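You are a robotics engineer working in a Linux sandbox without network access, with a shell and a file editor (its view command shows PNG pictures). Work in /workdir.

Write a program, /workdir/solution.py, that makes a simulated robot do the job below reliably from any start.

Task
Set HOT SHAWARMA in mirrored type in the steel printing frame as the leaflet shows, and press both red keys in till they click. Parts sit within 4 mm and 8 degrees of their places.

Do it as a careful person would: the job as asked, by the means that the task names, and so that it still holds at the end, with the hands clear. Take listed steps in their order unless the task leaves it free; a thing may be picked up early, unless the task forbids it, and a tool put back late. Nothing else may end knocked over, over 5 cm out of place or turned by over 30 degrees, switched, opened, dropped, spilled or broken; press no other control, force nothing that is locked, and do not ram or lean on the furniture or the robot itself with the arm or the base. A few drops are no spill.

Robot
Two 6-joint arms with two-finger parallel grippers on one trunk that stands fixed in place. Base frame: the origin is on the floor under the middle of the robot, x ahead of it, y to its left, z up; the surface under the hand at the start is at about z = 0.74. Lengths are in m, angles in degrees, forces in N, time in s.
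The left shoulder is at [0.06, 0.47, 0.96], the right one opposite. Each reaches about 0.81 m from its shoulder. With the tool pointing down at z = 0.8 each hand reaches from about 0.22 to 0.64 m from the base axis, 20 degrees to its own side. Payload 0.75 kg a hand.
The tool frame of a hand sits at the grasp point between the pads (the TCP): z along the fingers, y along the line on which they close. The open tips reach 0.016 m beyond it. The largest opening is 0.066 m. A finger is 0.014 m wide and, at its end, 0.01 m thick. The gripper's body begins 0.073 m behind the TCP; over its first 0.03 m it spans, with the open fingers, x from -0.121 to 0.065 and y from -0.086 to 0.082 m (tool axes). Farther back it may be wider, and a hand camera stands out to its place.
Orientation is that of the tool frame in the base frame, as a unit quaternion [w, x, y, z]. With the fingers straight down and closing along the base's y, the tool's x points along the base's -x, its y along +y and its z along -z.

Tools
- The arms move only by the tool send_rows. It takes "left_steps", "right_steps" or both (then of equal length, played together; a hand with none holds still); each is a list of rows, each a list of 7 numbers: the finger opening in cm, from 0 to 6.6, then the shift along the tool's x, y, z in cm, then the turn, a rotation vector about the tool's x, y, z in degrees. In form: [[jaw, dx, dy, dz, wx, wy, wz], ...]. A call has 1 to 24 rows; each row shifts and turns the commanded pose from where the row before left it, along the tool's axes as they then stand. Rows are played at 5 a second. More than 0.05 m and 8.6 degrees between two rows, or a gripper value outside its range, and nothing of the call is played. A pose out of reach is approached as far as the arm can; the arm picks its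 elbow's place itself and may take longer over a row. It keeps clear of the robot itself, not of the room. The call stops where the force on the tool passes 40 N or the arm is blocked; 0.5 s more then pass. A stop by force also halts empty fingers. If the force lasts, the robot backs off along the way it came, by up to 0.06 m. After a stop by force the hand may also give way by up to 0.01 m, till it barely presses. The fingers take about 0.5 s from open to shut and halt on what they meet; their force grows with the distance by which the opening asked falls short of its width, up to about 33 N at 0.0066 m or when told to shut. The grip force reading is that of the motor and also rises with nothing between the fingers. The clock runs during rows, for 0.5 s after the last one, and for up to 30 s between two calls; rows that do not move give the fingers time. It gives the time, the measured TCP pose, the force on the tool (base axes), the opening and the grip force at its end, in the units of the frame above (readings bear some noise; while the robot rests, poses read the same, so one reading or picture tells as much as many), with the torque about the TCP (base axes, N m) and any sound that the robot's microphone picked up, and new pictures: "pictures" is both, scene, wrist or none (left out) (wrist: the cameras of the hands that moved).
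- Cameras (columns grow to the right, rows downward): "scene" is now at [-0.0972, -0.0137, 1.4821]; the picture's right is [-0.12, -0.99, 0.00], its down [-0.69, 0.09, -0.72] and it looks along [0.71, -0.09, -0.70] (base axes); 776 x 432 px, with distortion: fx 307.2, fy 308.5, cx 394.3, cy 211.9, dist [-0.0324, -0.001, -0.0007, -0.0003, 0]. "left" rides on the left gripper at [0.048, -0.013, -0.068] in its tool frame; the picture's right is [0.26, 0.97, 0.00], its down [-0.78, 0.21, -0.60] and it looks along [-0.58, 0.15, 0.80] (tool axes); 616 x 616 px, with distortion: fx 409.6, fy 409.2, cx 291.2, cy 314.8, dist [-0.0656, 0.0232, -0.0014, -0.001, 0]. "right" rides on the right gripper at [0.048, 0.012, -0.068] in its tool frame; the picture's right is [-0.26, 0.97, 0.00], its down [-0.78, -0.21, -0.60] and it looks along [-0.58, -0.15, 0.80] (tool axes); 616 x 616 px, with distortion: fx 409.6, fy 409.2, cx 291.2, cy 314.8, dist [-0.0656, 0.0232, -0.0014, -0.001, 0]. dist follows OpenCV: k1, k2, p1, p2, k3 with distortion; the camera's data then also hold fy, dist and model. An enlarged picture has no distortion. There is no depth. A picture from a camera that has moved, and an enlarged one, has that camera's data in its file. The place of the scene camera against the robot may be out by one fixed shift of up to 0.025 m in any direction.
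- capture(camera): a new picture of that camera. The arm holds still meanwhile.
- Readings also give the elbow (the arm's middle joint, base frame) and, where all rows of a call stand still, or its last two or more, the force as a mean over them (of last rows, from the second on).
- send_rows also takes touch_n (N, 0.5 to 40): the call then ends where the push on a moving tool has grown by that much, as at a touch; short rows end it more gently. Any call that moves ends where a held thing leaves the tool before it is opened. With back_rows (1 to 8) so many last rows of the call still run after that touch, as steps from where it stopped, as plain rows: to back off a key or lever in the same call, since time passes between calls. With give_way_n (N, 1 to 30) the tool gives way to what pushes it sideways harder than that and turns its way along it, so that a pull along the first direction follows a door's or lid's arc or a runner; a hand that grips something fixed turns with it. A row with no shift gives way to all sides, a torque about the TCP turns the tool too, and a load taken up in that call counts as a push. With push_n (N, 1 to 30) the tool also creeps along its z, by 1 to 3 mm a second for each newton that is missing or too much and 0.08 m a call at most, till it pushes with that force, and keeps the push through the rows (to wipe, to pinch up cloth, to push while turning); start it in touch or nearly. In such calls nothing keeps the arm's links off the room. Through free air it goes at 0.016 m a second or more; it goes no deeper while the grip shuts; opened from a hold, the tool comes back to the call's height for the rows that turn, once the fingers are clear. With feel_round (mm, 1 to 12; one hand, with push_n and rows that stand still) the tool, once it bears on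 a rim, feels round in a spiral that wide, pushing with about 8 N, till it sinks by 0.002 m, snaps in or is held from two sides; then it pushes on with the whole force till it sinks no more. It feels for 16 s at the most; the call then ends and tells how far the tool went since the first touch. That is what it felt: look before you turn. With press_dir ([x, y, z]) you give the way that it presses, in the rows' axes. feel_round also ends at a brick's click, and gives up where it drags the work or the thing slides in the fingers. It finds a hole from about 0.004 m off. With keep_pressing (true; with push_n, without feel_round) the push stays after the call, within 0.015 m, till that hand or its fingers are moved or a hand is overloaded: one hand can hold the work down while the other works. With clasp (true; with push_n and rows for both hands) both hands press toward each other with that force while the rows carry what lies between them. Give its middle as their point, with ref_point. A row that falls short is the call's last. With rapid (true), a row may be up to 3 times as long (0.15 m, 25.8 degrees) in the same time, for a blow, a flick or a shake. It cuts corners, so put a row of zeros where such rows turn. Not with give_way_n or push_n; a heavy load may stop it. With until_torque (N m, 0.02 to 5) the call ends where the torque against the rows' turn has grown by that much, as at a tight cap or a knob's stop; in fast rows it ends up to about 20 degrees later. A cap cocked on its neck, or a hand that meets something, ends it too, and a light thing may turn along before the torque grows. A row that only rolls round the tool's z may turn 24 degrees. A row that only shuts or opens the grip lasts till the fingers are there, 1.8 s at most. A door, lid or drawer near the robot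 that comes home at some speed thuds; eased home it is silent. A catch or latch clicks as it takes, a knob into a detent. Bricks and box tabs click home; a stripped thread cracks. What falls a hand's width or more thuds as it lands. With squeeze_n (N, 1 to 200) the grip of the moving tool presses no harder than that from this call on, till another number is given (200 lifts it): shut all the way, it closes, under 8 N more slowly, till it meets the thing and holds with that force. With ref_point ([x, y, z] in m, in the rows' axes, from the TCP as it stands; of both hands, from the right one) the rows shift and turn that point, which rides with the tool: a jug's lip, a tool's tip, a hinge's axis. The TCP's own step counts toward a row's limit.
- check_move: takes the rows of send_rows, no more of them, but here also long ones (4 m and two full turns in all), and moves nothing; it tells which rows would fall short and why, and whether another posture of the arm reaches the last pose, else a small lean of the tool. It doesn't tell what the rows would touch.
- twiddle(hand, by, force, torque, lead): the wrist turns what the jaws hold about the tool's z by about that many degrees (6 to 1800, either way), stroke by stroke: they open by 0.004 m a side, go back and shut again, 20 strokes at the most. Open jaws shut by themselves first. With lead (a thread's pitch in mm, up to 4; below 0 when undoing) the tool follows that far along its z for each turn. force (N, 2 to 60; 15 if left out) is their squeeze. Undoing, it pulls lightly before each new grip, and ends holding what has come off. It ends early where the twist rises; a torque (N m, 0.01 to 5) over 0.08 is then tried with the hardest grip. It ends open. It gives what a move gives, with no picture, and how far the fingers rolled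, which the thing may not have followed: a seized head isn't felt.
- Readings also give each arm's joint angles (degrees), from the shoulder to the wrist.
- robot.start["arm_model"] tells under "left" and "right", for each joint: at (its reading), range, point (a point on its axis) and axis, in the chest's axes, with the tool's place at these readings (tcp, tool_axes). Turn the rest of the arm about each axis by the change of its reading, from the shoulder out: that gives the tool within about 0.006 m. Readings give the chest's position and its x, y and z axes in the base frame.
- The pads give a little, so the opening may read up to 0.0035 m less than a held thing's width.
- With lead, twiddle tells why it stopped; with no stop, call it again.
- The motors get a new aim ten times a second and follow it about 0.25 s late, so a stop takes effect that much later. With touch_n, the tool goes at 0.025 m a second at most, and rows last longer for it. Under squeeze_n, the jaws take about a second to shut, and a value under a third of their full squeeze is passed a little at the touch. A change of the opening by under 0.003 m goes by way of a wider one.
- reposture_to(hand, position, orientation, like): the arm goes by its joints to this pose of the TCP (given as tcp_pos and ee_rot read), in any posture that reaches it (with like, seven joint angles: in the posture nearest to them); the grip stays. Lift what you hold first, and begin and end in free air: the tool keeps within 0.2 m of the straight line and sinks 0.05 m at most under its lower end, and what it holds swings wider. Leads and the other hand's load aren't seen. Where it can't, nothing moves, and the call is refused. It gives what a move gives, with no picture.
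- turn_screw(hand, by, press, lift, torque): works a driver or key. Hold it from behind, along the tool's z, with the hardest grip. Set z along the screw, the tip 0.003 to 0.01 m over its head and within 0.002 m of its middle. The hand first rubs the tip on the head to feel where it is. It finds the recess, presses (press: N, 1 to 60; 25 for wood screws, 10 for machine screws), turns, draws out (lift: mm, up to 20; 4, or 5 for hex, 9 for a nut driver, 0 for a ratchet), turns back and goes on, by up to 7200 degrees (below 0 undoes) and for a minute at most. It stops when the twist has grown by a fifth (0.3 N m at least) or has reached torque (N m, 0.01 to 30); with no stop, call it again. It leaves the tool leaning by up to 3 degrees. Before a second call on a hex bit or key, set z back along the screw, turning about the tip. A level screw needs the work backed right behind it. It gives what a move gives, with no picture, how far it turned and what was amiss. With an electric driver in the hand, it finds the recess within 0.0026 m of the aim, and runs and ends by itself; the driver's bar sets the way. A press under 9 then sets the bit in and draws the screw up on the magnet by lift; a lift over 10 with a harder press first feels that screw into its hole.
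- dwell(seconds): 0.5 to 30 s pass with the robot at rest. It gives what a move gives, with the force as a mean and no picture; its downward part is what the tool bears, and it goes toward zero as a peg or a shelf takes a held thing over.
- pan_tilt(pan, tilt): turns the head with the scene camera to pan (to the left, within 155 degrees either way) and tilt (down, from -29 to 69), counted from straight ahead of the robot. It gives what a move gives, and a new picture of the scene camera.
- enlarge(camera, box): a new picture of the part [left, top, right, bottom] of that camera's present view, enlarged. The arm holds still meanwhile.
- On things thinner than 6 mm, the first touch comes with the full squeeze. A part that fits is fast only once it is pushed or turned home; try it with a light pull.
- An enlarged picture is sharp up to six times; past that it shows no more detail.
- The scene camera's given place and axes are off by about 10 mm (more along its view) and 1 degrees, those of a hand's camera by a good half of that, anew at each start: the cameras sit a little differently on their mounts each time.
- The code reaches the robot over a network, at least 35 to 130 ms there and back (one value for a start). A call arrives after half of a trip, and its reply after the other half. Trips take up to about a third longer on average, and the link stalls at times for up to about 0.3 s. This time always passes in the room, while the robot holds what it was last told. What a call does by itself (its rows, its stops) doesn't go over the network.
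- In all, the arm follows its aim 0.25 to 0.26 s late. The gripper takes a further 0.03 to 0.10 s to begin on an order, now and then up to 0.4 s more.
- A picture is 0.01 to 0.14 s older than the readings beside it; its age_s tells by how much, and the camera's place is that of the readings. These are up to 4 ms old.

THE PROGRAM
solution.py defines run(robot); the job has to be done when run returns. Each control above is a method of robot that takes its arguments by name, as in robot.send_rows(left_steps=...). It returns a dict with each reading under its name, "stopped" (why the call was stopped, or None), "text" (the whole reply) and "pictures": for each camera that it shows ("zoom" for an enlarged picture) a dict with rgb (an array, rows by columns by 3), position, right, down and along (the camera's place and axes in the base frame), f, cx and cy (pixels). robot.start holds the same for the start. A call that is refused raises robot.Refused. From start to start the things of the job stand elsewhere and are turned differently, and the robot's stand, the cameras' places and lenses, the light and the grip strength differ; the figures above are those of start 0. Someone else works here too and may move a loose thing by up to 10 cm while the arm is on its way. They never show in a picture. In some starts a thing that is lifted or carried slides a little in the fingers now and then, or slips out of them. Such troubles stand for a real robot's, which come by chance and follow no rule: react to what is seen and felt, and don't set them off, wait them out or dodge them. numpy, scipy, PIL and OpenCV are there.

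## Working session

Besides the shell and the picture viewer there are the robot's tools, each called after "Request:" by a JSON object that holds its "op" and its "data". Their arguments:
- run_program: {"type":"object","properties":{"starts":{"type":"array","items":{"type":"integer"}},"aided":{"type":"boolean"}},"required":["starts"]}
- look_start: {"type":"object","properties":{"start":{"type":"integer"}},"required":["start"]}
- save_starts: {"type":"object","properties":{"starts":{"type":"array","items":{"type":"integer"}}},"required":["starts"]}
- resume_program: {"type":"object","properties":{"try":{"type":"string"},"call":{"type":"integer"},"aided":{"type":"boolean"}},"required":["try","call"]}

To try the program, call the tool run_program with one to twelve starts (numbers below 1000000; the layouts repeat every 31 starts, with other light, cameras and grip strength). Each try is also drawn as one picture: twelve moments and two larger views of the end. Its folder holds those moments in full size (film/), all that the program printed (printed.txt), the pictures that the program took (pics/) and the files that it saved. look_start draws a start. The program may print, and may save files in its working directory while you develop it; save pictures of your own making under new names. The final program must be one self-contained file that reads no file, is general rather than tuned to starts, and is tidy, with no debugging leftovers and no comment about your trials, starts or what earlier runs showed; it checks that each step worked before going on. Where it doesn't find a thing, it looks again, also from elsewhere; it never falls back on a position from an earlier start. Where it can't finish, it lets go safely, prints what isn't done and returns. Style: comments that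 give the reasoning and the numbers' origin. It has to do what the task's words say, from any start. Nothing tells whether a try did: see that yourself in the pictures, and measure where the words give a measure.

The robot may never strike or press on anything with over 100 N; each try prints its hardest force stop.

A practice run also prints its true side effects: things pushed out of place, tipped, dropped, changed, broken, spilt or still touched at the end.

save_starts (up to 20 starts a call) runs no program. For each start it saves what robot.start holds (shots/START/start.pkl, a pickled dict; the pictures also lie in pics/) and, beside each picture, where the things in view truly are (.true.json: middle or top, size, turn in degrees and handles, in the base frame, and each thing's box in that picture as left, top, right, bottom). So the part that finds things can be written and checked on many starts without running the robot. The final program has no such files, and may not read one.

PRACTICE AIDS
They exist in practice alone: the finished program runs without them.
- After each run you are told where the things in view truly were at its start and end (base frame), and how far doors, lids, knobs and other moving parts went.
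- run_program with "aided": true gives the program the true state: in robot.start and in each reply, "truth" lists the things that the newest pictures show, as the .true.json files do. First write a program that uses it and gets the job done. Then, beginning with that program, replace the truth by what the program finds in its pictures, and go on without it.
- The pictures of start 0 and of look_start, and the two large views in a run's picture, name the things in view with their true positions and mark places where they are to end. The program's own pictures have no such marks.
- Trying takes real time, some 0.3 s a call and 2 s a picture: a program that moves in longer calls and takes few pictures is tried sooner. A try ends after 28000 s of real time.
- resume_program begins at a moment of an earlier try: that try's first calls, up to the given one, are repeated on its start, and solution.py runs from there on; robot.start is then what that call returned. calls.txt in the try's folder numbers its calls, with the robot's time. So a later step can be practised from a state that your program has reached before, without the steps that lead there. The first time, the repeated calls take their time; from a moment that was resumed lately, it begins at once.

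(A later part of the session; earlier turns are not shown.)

```bash
cd /workdir; cat dev/dbg.py dev/x8.py dev/x9.py dev/sub.py dev/lib.py dev/rl.py dev/mont.py; ls; ls runs; ls runs/021* ; df -h . | tail -1
```

```text
import pickle,time,re
np.set_printoptions(suppress=True,linewidth=200,precision=1)
U=np.r_[[MM]*3,[DEG]*3]
PICS=[0]
def _draw(im,view,name,T,col):
    E=(model(name) if isinstance(name,str) else name)(inv(T)[:3,3]);Q=apply(T,E[:,:3]);u=view.project(Q[Q[:,2]>.015]);u=u[view.inside(u)]
    for x in u: im[int(round(x[1])),int(round(x[0]))]=col
import builtins,io
def print(*a,**k):
    k.pop('flush',0)
    with open('log.txt','a') as f: builtins.print(*a,**k,file=f)
def log(tag,*a):
    out=[]
    if a and isinstance(a[0],View):
        v=a[0]
        if not hasattr(v,'n'): PICS[0]+=1;v.n=PICS[0];v.im=v.rgb.copy()
        out.append('#%d'%v.n)
        if len(a)>=5:
            name,T,fit,T0=a[1:5];_draw(v.im,v,name,inv(v.T)@T,(0,255,255));name=name if isinstance(name,str) else name.__closure__[1].cell_contents if hasattr(name,'__closure__') else 'f';pickle.dump((tag,name,T,T0,fit.share,v.T,v.given,np.packbits(v.hidden),v.n),open('fits.pkl','ab'))
            out+=[name,'%.2f/%d'%(fit.share,fit.count),twist_of(inv(T0)@T)/U];a=a[5:]
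        else: a=a[1:]
        cv2.imwrite('v%03d.jpg'%v.n,v.im[...,::-1],[1,92])
    for x in a:
        if isinstance(x,dict):
            m=[l for l in x['text'].split('\n') if re.search('sound|heard|click|thud|short',l,re.I)]
            if m: out.append(m)
        elif x is not None: out.append('%.1f'%x if isinstance(x,float) else x)
    if tag or out: print(tag,*out,flush=True)
def calls(robot):
    class W:
        n=0
        def __getattr__(s,k):
            x=getattr(robot,k)
            if k in('start','Refused'): return x
            def f(**kw):
                W.n+=1;return x(**kw)
            return f
    return W()
def save(job,name):
    r=job.robot
    for o in (job,job.head,*job.arms): o.robot=None
    w=job.head.whole;job.head.whole=None;P=job.space.points;job.space.points=None
    def enc(o): return o
    d=dict(arms=[(a.errors,a.seat,a.lead,a.q,a.opening,a.width,a.chain.__dict__) for a in job.arms],head=job.head.errors,things=[(t.name,t.T) for t in job.things],frame=job.frame.T,solid=np.packbits(job.space.solid),tall=np.packbits(job.space.tall),parts=[p.part for p in job.places],busy=job.busy and job.busy.side,whole=dict(rgb=w.rgb[:,:,:]*0+100,f=w.f[0],fy=w.f[1],cx=w.centre[0],cy=w.centre[1],dist=w.dist,right=w.given[:3,0],down=w.given[:3,1],along=w.given[:3,2],position=w.given[:3,3]))
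    import zlib
    open(name+'.st','wb').write(zlib.compress(pickle.dumps(d)))
    job.head.whole=w;job.space.points=P
    for o in (job,job.head,*job.arms): o.robot=r
    print('saved',name,'call',type(r).n)
def restore(robot,blob):
    import zlib,base64
    d=pickle.loads(zlib.decompress(base64.b64decode(blob)))
    job=Job.__new__(Job);job.robot=robot;job.arms=[]
    for side,(e,seat,lead,q,o,w,ch) in zip(('right','left'),d['arms']):
        a=Arm.__new__(Arm);a.robot,a.side,a.errors,a.seat,a.lead,a.q,a.opening,a.width=robot,side,e,seat,lead,q,o,w
        a.clicks=0;a.chain=Chain.__new__(Chain);a.chain.__dict__.update(dict(lengths=np.array([.3062,.3]),lowest=8.78*DEG));a.chain.__dict__.update(ch);job.arms.append(a)
    job.head=Head.__new__(Head);job.head.robot=robot;job.head.errors=d['head'];job.head.whole=View(d['whole'])
    job.places=leaflet()
    for p,x in zip(job.places,d['parts']): p.part=x
    job.things=[Thing(*t) for t in d['things']];job.frame=Thing('frame',d['frame']);job.space=Space()
    for k in('solid','tall'):
        x=getattr(job.space,k);x[:]=np.unpackbits(d[k])[:x.size].reshape(x.shape)
    job.held=None;job.busy=next((a for a in job.arms if a.side==d['busy']),None)
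    return job

def tname(n):
    if n.startswith('letter'): return n.split()[1].upper()
    return {'steel printing frame':'frame','yellow spacing bar':'bar','spit picture block':'spit','red locking key':'key'}.get(n)
def judge(robot):
    r=robot.capture(camera='scene');t=r.get('truth')
    if not t: return
    t=t['things'] if isinstance(t,dict) else t
    P=[(tname(x['name']),shift(*x['centre'])@spin(z=x['yaw']*DEG)) for x in t]
    F=next(T for n,T in P if n=='frame')@shift(z=-.009);out=[]
    for p in leaflet():
        c=[inv(p.T)@inv(F)@T for n,T in P if n==p.name]
        if not c: out.append(p.name+' unseen');continue
        T=min(c,key=lambda T:np.linalg.norm(T[:2,3]));d=T[:3,3]/MM-(0,0,{'bar':6,'key':10}.get(p.name,12));a=wrap(yaw_of(T),np.pi if p.name in SAME_BOTH_WAYS else 2*np.pi)/DEG
        if abs(d).max()>2 or abs(a)>3: out.append('%s %s %.0f'%(p.name,d.round(1),a))
    print('JUDGE',out)
def run(robot):
    robot=calls(robot);t=time.time()
    job=Job(robot);job.prepare();save(job,'cal')
    ok=job.work();builtins.print('DONE' if ok else 'FAILED',[p.name for p in job.places if p.part is None or p.name=='key' and not p.locked]);save(job,'end')
    log('amiss',[p.name for p in job.inspect()]);print('time',time.time()-t)
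    judge(robot)
def run(robot):
    robot=calls(robot);job=restore(robot,BLOB)
    for a in job.arms: a.note(robot.dwell(seconds=0.5))
    job.survey()
    F=job.frame.T
    for arm,x in zip(job.arms,(.05,-.05)):
      for qs in ((0,2),(1,3)):
        q=min(qs,key=lambda q:strain(arm,F@shift(x,z=.02)@spin(z=q*np.pi/2)@hand_pose((0,0,0),0)))
        base=spin(z=q*np.pi/2)@hand_pose((0,0,0),0)@shift(*-TIP)
        for d,off in (((0,1),(x,0)),((0,-1),(x,0))):
            d=np.array(d);wall=d*BED_HALF+off
            for depth in (2,5,9):
                arm.opening=0
                start=shift(*(wall-d*.018),RIM-depth*MM)@base
                job.travel(arm,job.frame.T@shift(z=.02)@start)
                if depth==2:
                    try: F=job.frame_pose(arm.look())
                    except Trouble: F=job.frame.T
                arm.go(F@start,pace=.006);job.settle(arm,F@start,.7*MM)
                arm.go(F@shift(*d*.019,0)@start,pace=.003,touching=True)
                v=arm.look()
                try: F2=job.frame_pose(v)
                except Trouble: F2=F
                tip=apply(inv(F2)@arm.tool,TIP)
                dt=(inv(F2)@arm.tool)[:3,:3].T@np.r_[d,0]
                print('PROBE',arm.side,'dir(tool)',dt.round(2),'depth %.1f'%((RIM-tip[2])/MM),'reach %.1f'%((wall-tip[:2])@d/MM),arm.force,'w %.1f'%(arm.width/MM),'strain %.1f'%strain(arm,F@start))
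                arm.go(F@start,F@shift(z=.02)@start,pace=.008)
    job.clear()
def sub(p,*pairs):
    p='/workdir/src/'+p;s=open(p).read()
    for a,b in pairs:
        assert s.count(a)==1,(p,a,s.count(a))
        s=s.replace(a,b)
    open(p,'w').write(s)
def cut(p,a,b,new):
    p='/workdir/src/'+p;s=open(p).read();i=s.index(a);j=s.index(b,i) if b else len(s)
    open(p,'w').write(s[:i]+new+s[j:])
import glob,pickle,json,sys
exec(''.join(open(f).read() for f in sorted(glob.glob('/workdir/src/*.py'))),globals())
np.set_printoptions(suppress=True,linewidth=200,precision=3)
from mont import mont
def tname(n):
    if n.startswith('letter'): return n.split()[1].upper()
    return {'steel printing frame':'frame','yellow spacing bar':'bar','spit picture block':'spit','red locking key':'key'}.get(n)
def tpose(t): return shift(t['centre'][0],t['centre'][1],TABLE)@spin(z=t['yaw']*DEG)
def truth(s):
    return [(tname(t['name']),tpose(t)) for t in json.load(open(f'/workdir/shots/{s%31}/pics/000_scene.true.json'))['things']]
def draw(im,view,name,T,col=(0,0,255),r=0):
    E=part_edges(name,inv(T)[:3,3]);Q=apply(T,E[:,:3]);u=view.project(Q[Q[:,2]>.015])
    for x in u[view.inside(u)]: cv2.circle(im,(int(round(x[0])),int(round(x[1]))),r,col,-1)
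    return im
from lib import *
class Dummy: pass
def load011(s):
    V,TH,A,model=pickle.load(open(f'/workdir/runs/011_start{s}/log.pkl','rb'))
    things=[Thing(n,T) for n,T in TH]
    arms={}
    for side,(e,seat) in zip(('right','left'),A):
        a=Arm.__new__(Arm);a.side=side;a.chain=Chain(model[side],shift(0,0,.96));a.errors=e.copy();a.seat=seat;arms[side]=a
    h=Head.__new__(Head);h.errors=np.zeros(6);arms['head']=h
    views=[]
    for o,rgb,T,given,f,c,dist,hid,q,S in V:
        v=View(dict(rgb=rgb,f=f[0],fy=f[1],cx=c[0],cy=c[1],dist=dist,right=given[:3,0],down=given[:3,1],along=given[:3,2],position=given[:3,3]))
        v.T=T;v.hidden=hid;v.q=q;v.owner=arms[o];v.sightings={}
        for k,(free,w,m,sh) in S.items():
            F=Dummy();F.free=F.T=free;F.weight=w;F.misfit=m;F.share=sh;v.sightings[None if k is None else things[k]]=F
        views.append(v)
    return views,things,arms
U=np.r_[[MM]*3,[DEG]*3]
import base64,os
from PIL import Image
exec(open('/workdir/dev/dbg.py').read().replace('precision=1','precision=2'));print=builtins.print
def state(path): return restore(None,base64.b64encode(open(path,'rb').read()))
def picture(path,job=None):
    d=json.load(open(path.replace('.png','.json')));d['rgb']=np.array(Image.open(path).convert('RGB'))
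    v=View(d)
    if job:
        side=path.split('_')[-1][:-4]
        if side in('right','left'):
            a=job.arms[side=='left'];v.owner=a;T=v.given@inv(a.seat);v.q=a.chain.inverse(T);v.T=a.camera(v)
        else: v.owner=job.head;v.T=job.head.camera(v)
    return v
def dots(im,view,name,seen,k=1,col=(0,255,255)):
    E=part_edges(name,inv(seen)[:3,3]);Q=apply(seen,E[:,:3]);u=view.project(Q[Q[:,2]>.015])
    for x in u[view.inside(u)]: cv2.circle(im,(int(round((x[0]+.5)*k-.5)),int(round((x[1]+.5)*k-.5))),1,col,-1)
    return im
def fits(run):
    out=[];f=open(f'/workdir/runs/{run}/fits.pkl','rb')
    while 1:
        try: out.append(pickle.load(f))
        except EOFError: return out
import sys
from PIL import Image
def mont(files,cols,out='/tmp/a.png',scale=1.0):
    ims=[Image.open(f).convert('RGB') if isinstance(f,str) else Image.fromarray(f) for f in files]
    w=max(i.width for i in ims);h=max(i.height for i in ims)
    W=Image.new('RGB',(w*cols,h*((len(ims)+cols-1)//cols)))
    for i,m in enumerate(ims): W.paste(m,((i%cols)*w,(i//cols)*h))
    if scale!=1: W=W.resize((int(W.width*scale),int(W.height*scale)),Image.LANCZOS)
    W.save(out)
if __name__=='__main__':
    mont(sys.argv[2:],int(sys.argv[1]))
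dev
lay.py
pics
runs
shots
solution.py
src
start0
002_start1
003_start0
004_start0
005_start0
006_start0
007_start1
007_start11
007_start13
007_start9
008_start1
008_start9
009_start9
010_start1
010_start11
010_start9
011_start0
011_start12
011_start5
012_start0
013_start0
014_start0
015_start0
016_start0
017_start0
017_start1
017_start12
017_start5
018_start1
018_start10
018_start11
018_start13
018_start14
018_start2
018_start5
018_start6
019_start1
020_start1
021_start10
021_start11
021_start14
021_start15
021_start5
021_start6
runs/021_start10:
cal.st
calls.txt
end.st
film.png
fits.pkl
log.txt
printed.txt
solution.py
v001.jpg
v002.jpg
v003.jpg
v004.jpg
v005.jpg
v006.jpg
v007.jpg
v008.jpg
v009.jpg
v010.jpg
v011.jpg
v012.jpg
v013.jpg
v014.jpg
v015.jpg
v016.jpg
v017.jpg
v018.jpg
v019.jpg
v020.jpg
v021.jpg
v022.jpg
v023.jpg
v024.jpg
v025.jpg
v026.jpg
v027.jpg
v028.jpg
v029.jpg
v030.jpg
v031.jpg
v032.jpg
v033.jpg
v034.jpg
v035.jpg
v036.jpg
v037.jpg
v038.jpg
v039.jpg
v040.jpg
v041.jpg
v042.jpg
v043.jpg
v044.jpg
v045.jpg
v046.jpg
v047.jpg
v048.jpg
v049.jpg
v050.jpg
v051.jpg
v052.jpg
v053.jpg
v054.jpg
v055.jpg
v056.jpg
v057.jpg
v058.jpg
v059.jpg

runs/021_start11:
cal.st
calls.txt
end.st
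film.png
fits.pkl
log.txt
printed.txt
solution.py
v001.jpg
v002.jpg
v003.jpg
v004.jpg
v005.jpg
v006.jpg
v007.jpg
v008.jpg
v009.jpg
v010.jpg
v011.jpg
v012.jpg
v013.jpg
v014.jpg
v015.jpg
v016.jpg
v017.jpg
v018.jpg
v019.jpg
v020.jpg
v021.jpg
v022.jpg
v023.jpg
v024.jpg
v025.jpg
v026.jpg
v027.jpg
v028.jpg
v029.jpg
v030.jpg
v031.jpg
v032.jpg
v033.jpg
v034.jpg
v035.jpg
v036.jpg
v037.jpg
v038.jpg
v039.jpg
v040.jpg
v041.jpg
v042.jpg
v043.jpg
v044.jpg
v045.jpg
v046.jpg
v047.jpg
v048.jpg
v049.jpg
v050.jpg
v051.jpg
v052.jpg
v053.jpg
v054.jpg
v055.jpg
v056.jpg
v057.jpg
v058.jpg
v059.jpg
v060.jpg
v061.jpg

runs/021_start14:
cal.st
calls.txt
end.st
film.png
fits.pkl
log.txt
printed.txt
solution.py
v001.jpg
v002.jpg
v003.jpg
v004.jpg
v005.jpg
v006.jpg
v007.jpg
v008.jpg
v009.jpg
v010.jpg
v011.jpg
v012.jpg
v013.jpg
v014.jpg
v015.jpg
v016.jpg
v017.jpg
v018.jpg
v019.jpg
v020.jpg
v021.jpg
v022.jpg
v023.jpg
v024.jpg
v025.jpg
v026.jpg
v027.jpg
v028.jpg
v029.jpg
v030.jpg
v031.jpg
v032.jpg
v033.jpg
v034.jpg
v035.jpg
v036.jpg
v037.jpg
v038.jpg
v039.jpg
v040.jpg
v041.jpg
v042.jpg
v043.jpg
v044.jpg
v045.jpg
v046.jpg
v047.jpg
v048.jpg
v049.jpg
v050.jpg
v051.jpg
v052.jpg
v053.jpg
v054.jpg
v055.jpg
v056.jpg
v057.jpg
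v058.jpg
v059.jpg
v060.jpg
v061.jpg
v062.jpg
v063.jpg

runs/021_start15:
cal.st
calls.txt
end.st
film.png
fits.pkl
log.txt
printed.txt
solution.py
v001.jpg
v002.jpg
v003.jpg
v004.jpg
v005.jpg
v006.jpg
v007.jpg
v008.jpg
v009.jpg
v010.jpg
v011.jpg
v012.jpg
v013.jpg
v014.jpg
v015.jpg
v016.jpg
v017.jpg
v018.jpg
v019.jpg
v020.jpg
v021.jpg
v022.jpg
v023.jpg
v024.jpg
v025.jpg
v026.jpg
v027.jpg
v028.jpg
v029.jpg
v030.jpg
v031.jpg
v032.jpg
v033.jpg
v034.jpg
v035.jpg
v036.jpg
v037.jpg
v038.jpg
v039.jpg
v040.jpg
v041.jpg
v042.jpg
v043.jpg
v044.jpg
v045.jpg
v046.jpg
v047.jpg
v048.jpg
v049.jpg
v050.jpg
v051.jpg
v052.jpg
v053.jpg
v054.jpg
v055.jpg
v056.jpg
v057.jpg
v058.jpg
v059.jpg
v060.jpg
v061.jpg
v062.jpg
v063.jpg
v064.jpg
v065.jpg
v066.jpg
v067.jpg

runs/021_start5:
cal.st
calls.txt
end.st
film.png
fits.pkl
log.txt
printed.txt
solution.py
v001.jpg
v002.jpg
v003.jpg
v004.jpg
v005.jpg
v006.jpg
v007.jpg
v008.jpg
v009.jpg
v010.jpg
v011.jpg
v012.jpg
v013.jpg
v014.jpg
v015.jpg
v016.jpg
v017.jpg
v018.jpg
v019.jpg
v020.jpg
v021.jpg
v022.jpg
v023.jpg
v024.jpg
v025.jpg
v026.jpg
v027.jpg
v028.jpg
v029.jpg
v030.jpg
v031.jpg
v032.jpg
v033.jpg
v034.jpg
v035.jpg
v036.jpg
v037.jpg
v038.jpg
v039.jpg
v040.jpg
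v041.jpg
v042.jpg
v043.jpg
v044.jpg
v045.jpg
v046.jpg
v047.jpg
v048.jpg
v049.jpg
v050.jpg
v051.jpg
v052.jpg
v053.jpg
v054.jpg
v055.jpg
v056.jpg
v057.jpg
v058.jpg
v059.jpg
v060.jpg
v061.jpg
v062.jpg
v063.jpg
v064.jpg

runs/021_start6:
cal.st
calls.txt
end.st
film.png
fits.pkl
log.txt
printed.txt
solution.py
v001.jpg
v002.jpg
v003.jpg
v004.jpg
v005.jpg
v006.jpg
v007.jpg
v008.jpg
v009.jpg
v010.jpg
v011.jpg
v012.jpg
v013.jpg
v014.jpg
v015.jpg
v016.jpg
v017.jpg
v018.jpg
v019.jpg
v020.jpg
v021.jpg
v022.jpg
v023.jpg
v024.jpg
v025.jpg
v026.jpg
v027.jpg
v028.jpg
v029.jpg
v030.jpg
v031.jpg
v032.jpg
v033.jpg
v034.jpg
v035.jpg
v036.jpg
v037.jpg
v038.jpg
v039.jpg
v040.jpg
v041.jpg
v042.jpg
v043.jpg
v044.jpg
v045.jpg
v046.jpg
v047.jpg
v048.jpg
v049.jpg
v050.jpg
v051.jpg
v052.jpg
v053.jpg
v054.jpg
v055.jpg
v056.jpg
v057.jpg
v058.jpg
v059.jpg
v060.jpg
v061.jpg
/dev/vda        252G  1.9G   80G   3% /
```

View /workdir/runs/021_start11/film.png

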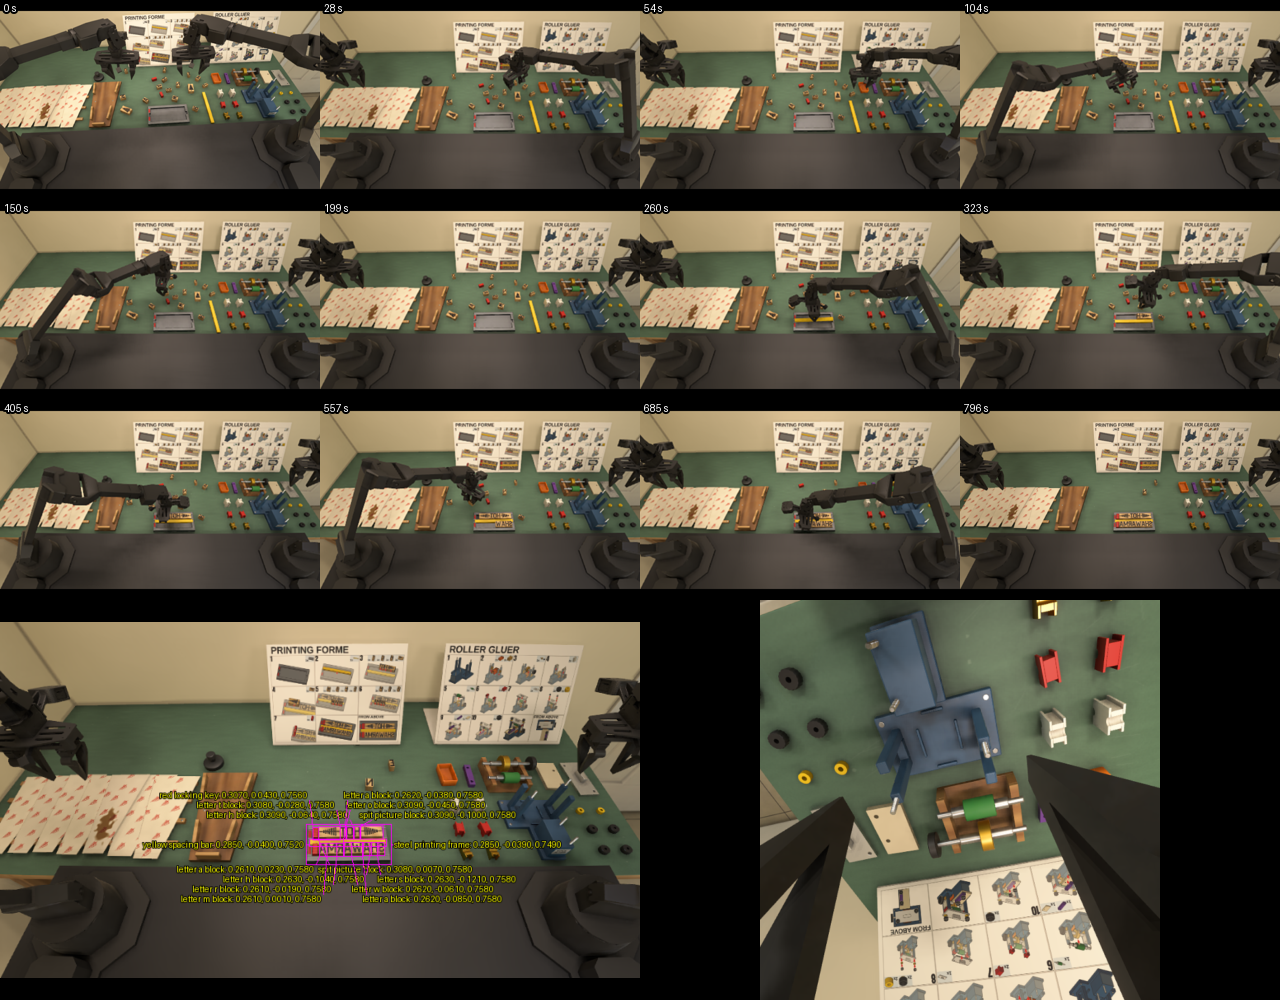

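```bash
cd /workdir; cat runs/021_start11/log.txt | cut -c1-220 | head -70; grep -h TROUBLE runs/01[789]*/log.txt runs/02*/log.txt | sed 's/\[.*//' | sort | uniq -c | sort -rn
```

```text
frame #1 f 0.64/308 [-1.5 -2.4  0.5  0.1 -0.1 -1.5]
survey [301.5 -56.6 740. ] AAAEHHMNORSTWbkkss
frame #2 f 0.65/308 [-1.8 -2.7 -1.9 -0.2  0.1 -1.4]
survey [289.3 -41.3 740. ] AAAEHHMNORSTWbkkss
saved cal call 55
plan bar 0.3 ('right', 0) 0.0 False 0.0 0.0 0.0
pick #3 bar 0.98/59 [-0.2  4.9 -2.2 -0.1  0.1  0.1]
TROUBLE stopped in row 1 (right hand): the force on the tool passed its limit at 48 N (the readings are from after the stop); the commanded pose is now the measured one [ 331.8 -246.2  768.5]
after trouble #4
frame #5 f 0.65/308 [-1.8 -2.7 -1.8 -0.2  0.1 -1.4]
survey [289.3 -41.3 740. ] AAAEHHMNORSTWbkkss
plan bar 0.3 ('right', 0) 0.0 False 0.0 0.0 0.0
pick #6 bar 0.73/60 [-0.5  1.  -0.5 -0.   0.   0.1]
held #7 bar 1.00/30 [-0.1 -0.3  0.7 -0.2  0.4 -0.6]
frame #7 f 0.86/111 [-0.5 -0.1 -0.4  0.2 -0.1 -0.2]
steps [-4.3 -3.7 19.1] [-0.5 -1.7 16.3] [-0.9 -2.5 13. ] [ 0.  -3.1 14.1] [ 0.2 -3.9 10.7] [ 0.5 -1.  11. ] [ 0.1 -1.2  7.9] [ 0.1 -0.6  1.9] -1000.0
frame #8 f 0.80/150 [-0.6  0.2 -0.  -0.1 -0.   0.1]
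placed #8 bar 0.95/59 [ 0.1  0.1 -0.2 -0.1 -0.6  0.3]
plan spit 0.1 ('right', 0) 0.0 False 0.0 0.0 0.0
pick #9 spit 0.75/375 [-0.9 -0.4  0.2  0.  -0.   0. ]
held #10 spit 0.74/296 [ 3.3  0.  -0.2  0.5 -0.5  0.3]
frame #10 f 0.93/129 [ 0.7 -0.1  0.   0.2  0.  -0. ]
steps [-2.7 -4.9 19.8] [-2.9 -2.8 10.6] [-4.6  0.8 10.9] [-3.9  0.5  6.8] [-4.3  1.2  1.8] [-0.3  1.2  2.2] -1000.0
frame #11 f 0.89/238 [ 0.   0.1 -0.3  0.2  0.1  0.1]
placed #11 spit 0.81/190 [ 0.5  0.3  0.6  0.4 -0.7 -0.2]
plan H 3.8 ('right', 0) 1.0 False 20.0 0.0 2.0
pick #12 H 0.73/196 [-0.7 -0.3  0.2 -0.   0.  -0.4]
held #13 H 0.69/147 [-0.8 -0.1 -0.7  0.2 -1.5  0.3]
frame #13 f 0.85/144 [-0.8  0.1 -0.3 -0.1  0.2  0.1]
steps [-4.4 -3.8 18.7] [-4.4 -5.1 11.5] [-5.8  1.5 11.8] [-6.4  1.1  7.5] [-5.4  1.9  2.5] [-0.1  1.8  2.6] -4.2
frame #14 f 0.81/230 [-0.4 -0.3 -0.2 -0.  -0.  -0.1]
placed #14 H 0.84/80 [-0.3  0.4  0.4 -0.2  0.1 -0. ]
plan O 4.2 ('left', 2) -1.0 False 15.0 0.0 1.1
pick #15 O 0.85/191 [-0.3 -0.4  0.1 -0.  -0.  -0.6]
held #16 O 0.73/154 [ 0.1  0.  -2.1  0.4 -0.2  0.5]
frame #16 f 0.98/46 [ 2.7 -0.7 -0.6  0.1  0.1 -0.2]
steps [-4.4 -3.7 19.2] [-7.1 -0.5  7.1] [-6.6 -0.2  9.1] [-4.2 -0.3  7.2] [-4.3  0.6  1.2] [-1.2 -0.3  0.9] [-1.  -0.5  0.9] -2.5
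frame #17 f 0.87/141 [-0.6 -0.1 -0.2  0.2  0.1  0.1]
placed #17 O 1.00/84 [ 1.1 -0.2  0.1  0.2 -0.3 -0.1]
plan T 2.4 ('right', 0) -1.0 False 0.0 0.0 0.0
pick #18 T 0.99/158 [-0.2 -0.2  0.1 -0.   0.  -0.4]
held #19 T 0.83/102 [-1.1 -0.3  1.8 -0.2 -0.7  0.1]
frame #19 f 0.86/87 [-0.8 -0.1 -0.4  0.2 -0.2  0.1]
steps [-5.5 -5.4 19.8] [-4.8 -4.5 12.1] [-4.   0.4 11.2] [-4.4 -0.1  7.8] [-4.5  0.5  4.9] [-0.4  0.8  6.5] -1.1
frame #20 f 0.61/155 [ 0.8 -0.1 -0.6  0.2 -0.  -0. ]
placed #20 T 0.92/48 [-2.6  0.2  1.3  0.4  0.1  0.1]
plan spit 0.3 ('left', 0) 0.0 False 0.0 0.0 0.0
pick #21 spit 0.82/341 [-0.6  0.1  0.7  0.  -0.  -0.1]
held #22 spit 0.78/312 [-0.3 -0.1  0.6 -0.3 -0.3  0.2]
frame #22 f 0.99/117 [-0.7  0.2 -0.2 -0.1 -0.  -0.2]
steps [-7.1 -3.7 17.4] [-7.4 -4.  10.6] [-8.3  0.1  9.6] [-8.1 -0.2  7.7] [-6.9 -0.1  2.1] [-0.2 -0.1  2.3] -19.9
frame #23 f 0.82/180 [-0.   0.1 -0.1  0.1 -0.1  0.1]
placed #23 spit 0.91/190 [-0.8 -0.   0.  -0.1 -0.8  0.1]
plan S 0.7 ('right', 0) -1.0 False 0.0 0.0 0.0
pick #24 S 0.94/185 [-0.3 -0.8 -0.1 -0.   0.1  0.1]
held #25 S 0.81/124 [ 0.9 -0.1  1.8  0.3 -1.2 -0.2]
frame #25 f 0.78/132 [-0.2  0.8 -0.3 -0.3  0.2  0.2]
steps [-2.9 -5.3 19.2] [-4.4 -3.7 11.1] [-4.3 -0.4 10.7] [-5.4 -0.9  7.7] [-5.2 -0.1  5.4] [-0.3 -0.1  5.1] -1000.0
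frame #26 f 0.66/200 [-0.3 -0.2 -0.1 -0.3  0.2 -0.1]
placed #26 S 0.88/72 [-0.2 -0.6  1.  -0.2  0.7  0. ]
plan H 18.6 ('right', 0) 0.0 False 30.0 -20.0 [ 470. -150.]
pick #27 H 0.76/196 [-0.4 -0.9  0.  -0.1  0.  -0.4]
grip -0.7
held #28 H 0.66/155 [ 0.   2.7 -2.4  9.  -1.9  5.1]
plan H 0.0 ('right', 0) 1.0 False 0.0 0.0 0.0
pick #29 H 0.88/196 [-0.2 -0.6  0.4 -0.   0.  -3.9]
held #30 H 0.70/133 [ 0.5 -0.4  1.5 -0.2  0.4  0.2]
frame #30 f 0.68/157 [ 0.3  0.6  0.1 -0.1 -0.1  0.2]
steps [-3.1 -3.  18.9] [-4.4 -4.  10.6] [-6.  -0.2 12.1] [-7.  -0.6  8.5] [-6.  -0.2  5.1] [-0.3 -0.4  4.9] -1.8
frame #31 f 0.58/224 [ 0.1 -0.3 -0.1 -0.2  0.1 -0.2]
     19 TROUBLE the key does not go into its place 
     14 TROUBLE a key does not click 
     11 TROUBLE the frame is not where it was 
      9 TROUBLE the spit does not go into its place 
      7 TROUBLE the H does not get down to the table 
      3 TROUBLE the fingers do not get down beside the O 
      3 TROUBLE the fingers do not get down beside the H 
      3 TROUBLE the O is not where it was 
      2 TROUBLE the spit is not where it was 
      2 TROUBLE the fingers do not get down beside the spit 
      2 TROUBLE the fingers do not get down beside the A 
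      2 TROUBLE the bar does not go into its place 
      2 TROUBLE the W is not where it was 
      2 TROUBLE the H does not go into its place 
      2 TROUBLE the A is not where it was 
      1 TROUBLE the spit does not sit right 
      1 TROUBLE the key is not where it was 
      1 TROUBLE the fingers do not get down beside the key 
      1 TROUBLE the fingers do not get down beside the W 
      1 TROUBLE the fingers do not get down beside the S 
      1 TROUBLE the fingers do not get down beside the M 
      1 TROUBLE the S does not go into its place 
      1 TROUBLE the R is not where it was 
      1 TROUBLE the H is not where it was 
      1 TROUBLE stopped in row 8 (right hand): the force on the tool passed its limit at 40 N (the readings are from after the stop); the commanded pose is now the measured one 
      1 TROUBLE stopped in row 8 (left hand): the force on the tool passed its limit at 42 N (the readings are from after the stop); the commanded pose is now the measured one 
      1 TROUBLE stopped in row 6 (left hand): the force on the tool passed its limit at 44 N (the readings are from after the stop); the commanded pose is now the measured one 
      1 TROUBLE stopped in row 10 (left hand): the force on the tool passed its limit at 40 N (the readings are from after the stop); the commanded pose is now the measured one 
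      1 TROUBLE stopped in row 1 (right hand): the held thing left the tool; the commanded pose is now the measured one 
      1 TROUBLE stopped in row 1 (right hand): the force on the tool passed its limit at 48 N (the readings are from after the stop); the commanded pose is now the measured one 
```

```bash
cd /workdir; grep -n -B8 -A14 "held thing left" runs/018_start11/log.txt | cut -c1-220; cat runs/018_start11/printed.txt | tail -20 | cut -c1-300; ls runs/018_start11 | head -100 | tr '\n' ' '
```

```text
99-held #43 H 0.25/157 [-1.7 -3.  -2.  -3.8  5.8 -4.2]
100-TROUBLE the H does not get down to the table [371.7 -15.9 775.3]
101-frame #44 f 0.47/413 [ 1.  -3.5 -0.8 -0.   0.2 -0.8]
102-survey [288.5 -41.1 740. ] AAAEMNRWkk
103-held #45 H 0.20/160 [-2.6 -2.3 -2.6 -2.2  3.9 -2.8]
104-TROUBLE the H does not get down to the table [372.6 -13.5 775.3]
105-frame #46 f 0.48/413 [ 1.  -3.7 -0.7 -0.   0.2 -0.8]
106-survey [288.3 -41.1 740. ] AAAEMNRWkk
107:TROUBLE stopped in row 1 (right hand): the held thing left the tool; the commanded pose is now the measured one [ 299.3 -519.3 1020.7]
108-saved end call 363
109-frame #47 f 0.62/413 [-0.   1.  -1.1 -0.1  0.  -0.6]
110-placed #47 spit 0.90/190 [-0.6  0.1  0.1  0.1  0.1  0.1]
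111-placed #47 H 0.95/80 [ 0.2 -0.2  0.1  0.1 -0.4  0. ]
112-placed #47 O 0.93/84 [ 0.3  0.2 -0.2  0.5 -0.4 -0.1]
113-placed #47 T 0.94/48 [-0.4  0.1  0.3 -0.   0.3  0.1]
114-placed #47 spit 0.92/190 [-1.   0.   0.3  0.   0.2  0.1]
115-placed #47 S 0.93/72 [-0.4  0.1 -0.2 -0.  -0.2 -0.4]
116-amiss []
117-time 1729.3255441188812
118-JUDGE ['H [-39.8  47.2  -0. ] 0', 'A [-158.6  117.6   -6. ] 51', 'W [ 23.9 116.8  -6. ] -113', 'A [-111.6  117.6   -6. ] 51', 'R [164.7  44.1  -6. ] -124', 'M [-199.1  147.8   -6. ] -78', 'A [-50.6 117.6  -6. ] 51', 
FAILED ['H', 'A', 'W', 'A', 'R', 'M', 'A', 'key', 'key']
cal.st calls.txt end.st film.png fits.pkl log.txt printed.txt solution.py v001.jpg v002.jpg v003.jpg v004.jpg v005.jpg v006.jpg v007.jpg v008.jpg v009.jpg v010.jpg v011.jpg v012.jpg v013.jpg v014.jpg v015.jpg v016.jpg v017.jpg v018.jpg v019.jpg v020.jpg v021.jpg v022.jpg v023.jpg v024.jpg v025.jpg v026.jpg v027.jpg v028.jpg v029.jpg v030.jpg v031.jpg v032.jpg v033.jpg v034.jpg v035.jpg v036.jpg v037.jpg v038.jpg v039.jpg v040.jpg v041.jpg v042.jpg v043.jpg v044.jpg v045.jpg v046.jpg v047.jpg 
```

```bash
cd /workdir; for d in runs/017* runs/018* runs/021*; do echo $d $(grep -c '^held' $d/log.txt) $(grep '^held' $d/log.txt | sed 's/.*\[//;s/\]//' | awk '{m=sqrt($1*$1+$3*$3); if(m>3) printf "%.1f ", m}'); done; grep -n -B4 -A6 "stopped in row 1 " runs/021_start11/calls.txt | cut -c1-400; sed -n 54,66p runs/021_start11/calls.txt | cut -c1-600
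```

```text
runs/017_start0 32 3.1 3.5
runs/017_start1 3 3.6
runs/017_start12 23 4.2
runs/017_start5 44 3.6
runs/018_start1 25 4.0
runs/018_start10 48 3.3
runs/018_start11 20 4.3 6.6 4.5 4.4 5.1 5.3 4.9 3.7
runs/018_start13 20 3.2
runs/018_start14 16 3.0
runs/018_start2 26 3.1
runs/018_start5 47
runs/018_start6 71 4.3
runs/021_start10 18 3.0 3.1 3.1
runs/021_start11 19 3.3
runs/021_start14 19 3.1
runs/021_start15 21
runs/021_start5 20
runs/021_start6 20 3.2
54 204.2 s enlarge
55 207.7 s enlarge
56 220.5 s send_rows
57 220.6 s capture
58 221.8 s send_rows
59 223.0 s send_rows
60 224.2 s send_rows
61 225.0 s send_rows
62 225.9 s send_rows
63 226.0 s capture
64 227.1 s send_rows
65 229.6 s send_rows
66 229.7 s enlarge
```

```bash
cd /workdir; python3 dev/mont.py 3 runs/021_start11/v003.jpg runs/021_start11/v004.jpg runs/021_start11/v006.jpg; grep -h '^pick' runs/021*/log.txt | awk '{split($4,a,"/"); print $3, a[1]}' | sort -k2 -n | head -20 | tr '\n' ';'; grep -h '^pick.* bar' runs/01[78]*/log.txt runs/021*/log.txt
```

```text
A 0.00;A 0.00;H 0.00;spit 0.66;spit 0.67;H 0.71;H 0.73;bar 0.73;spit 0.75;spit 0.75;H 0.76;M 0.76;H 0.78;H 0.81;A 0.82;H 0.82;R 0.82;R 0.82;spit 0.82;W 0.83;pick #1 bar 1.00/78 [ 0.9 -1.3 -0.2 -0.1 -0.   0. ]
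pick #1 bar 1.00/86 [ 1.1  0.6 -1.1 -0.1  0.   0.1]
pick #1 bar 1.00/87 [ 0.   0.7  1.2 -0.  -0.1  0.1]
pick #1 bar 0.93/75 [ 1.2 -0.7  0.3 -0.   0.   0. ]
pick #9 bar 0.80/75 [ 3.  -0.  -1.7 -0.1  0.2  0. ]
pick #17 bar 0.85/73 [ 2.3  0.1 -1.9 -0.1  0.3  0.1]
pick #3 bar 1.00/86 [ 1.5  1.3 -1.1 -0.1  0.   0. ]
pick #3 bar 1.00/80 [ 0.9 -0.4 -0.9 -0.1 -0.   0. ]
pick #3 bar 0.80/61 [ 0.9  0.4 -0.8 -0.   0.1  0.1]
pick #3 bar 1.00/84 [ 0.7 -0.1 -1.3  0.1 -0.1 -0. ]
pick #3 bar 0.99/82 [ 3.4 -2.1 -0.8 -0.2 -0.   0.1]
pick #3 bar 1.00/82 [ 0.6  0.8 -1.7 -0.1  0.1  0.2]
pick #3 bar 0.97/79 [ 1.9 -0.4  0.3 -0.  -0.  -0.1]
pick #3 bar 1.00/83 [-0.4  0.2 -0.6 -0.   0.  -0. ]
pick #3 bar 1.00/82 [ 0.6 -0.8 -1.1 -0.1  0.   0.1]
pick #3 bar 0.98/59 [-0.2  4.9 -2.2 -0.1  0.1  0.1]
pick #6 bar 0.73/60 [-0.5  1.  -0.5 -0.   0.   0.1]
pick #3 bar 0.99/84 [ 2.5 -1.6 -1.  -0.2 -0.  -0. ]
pick #3 bar 1.00/73 [-1.   0.4  0.1  0.  -0.   0.1]
pick #3 bar 0.91/80 [ 1.3 -0.6  0.4 -0.  -0.   0.1]
pick #3 bar 1.00/86 [ 0.1 -0.1 -1.  -0.1  0.1 -0.1]
```

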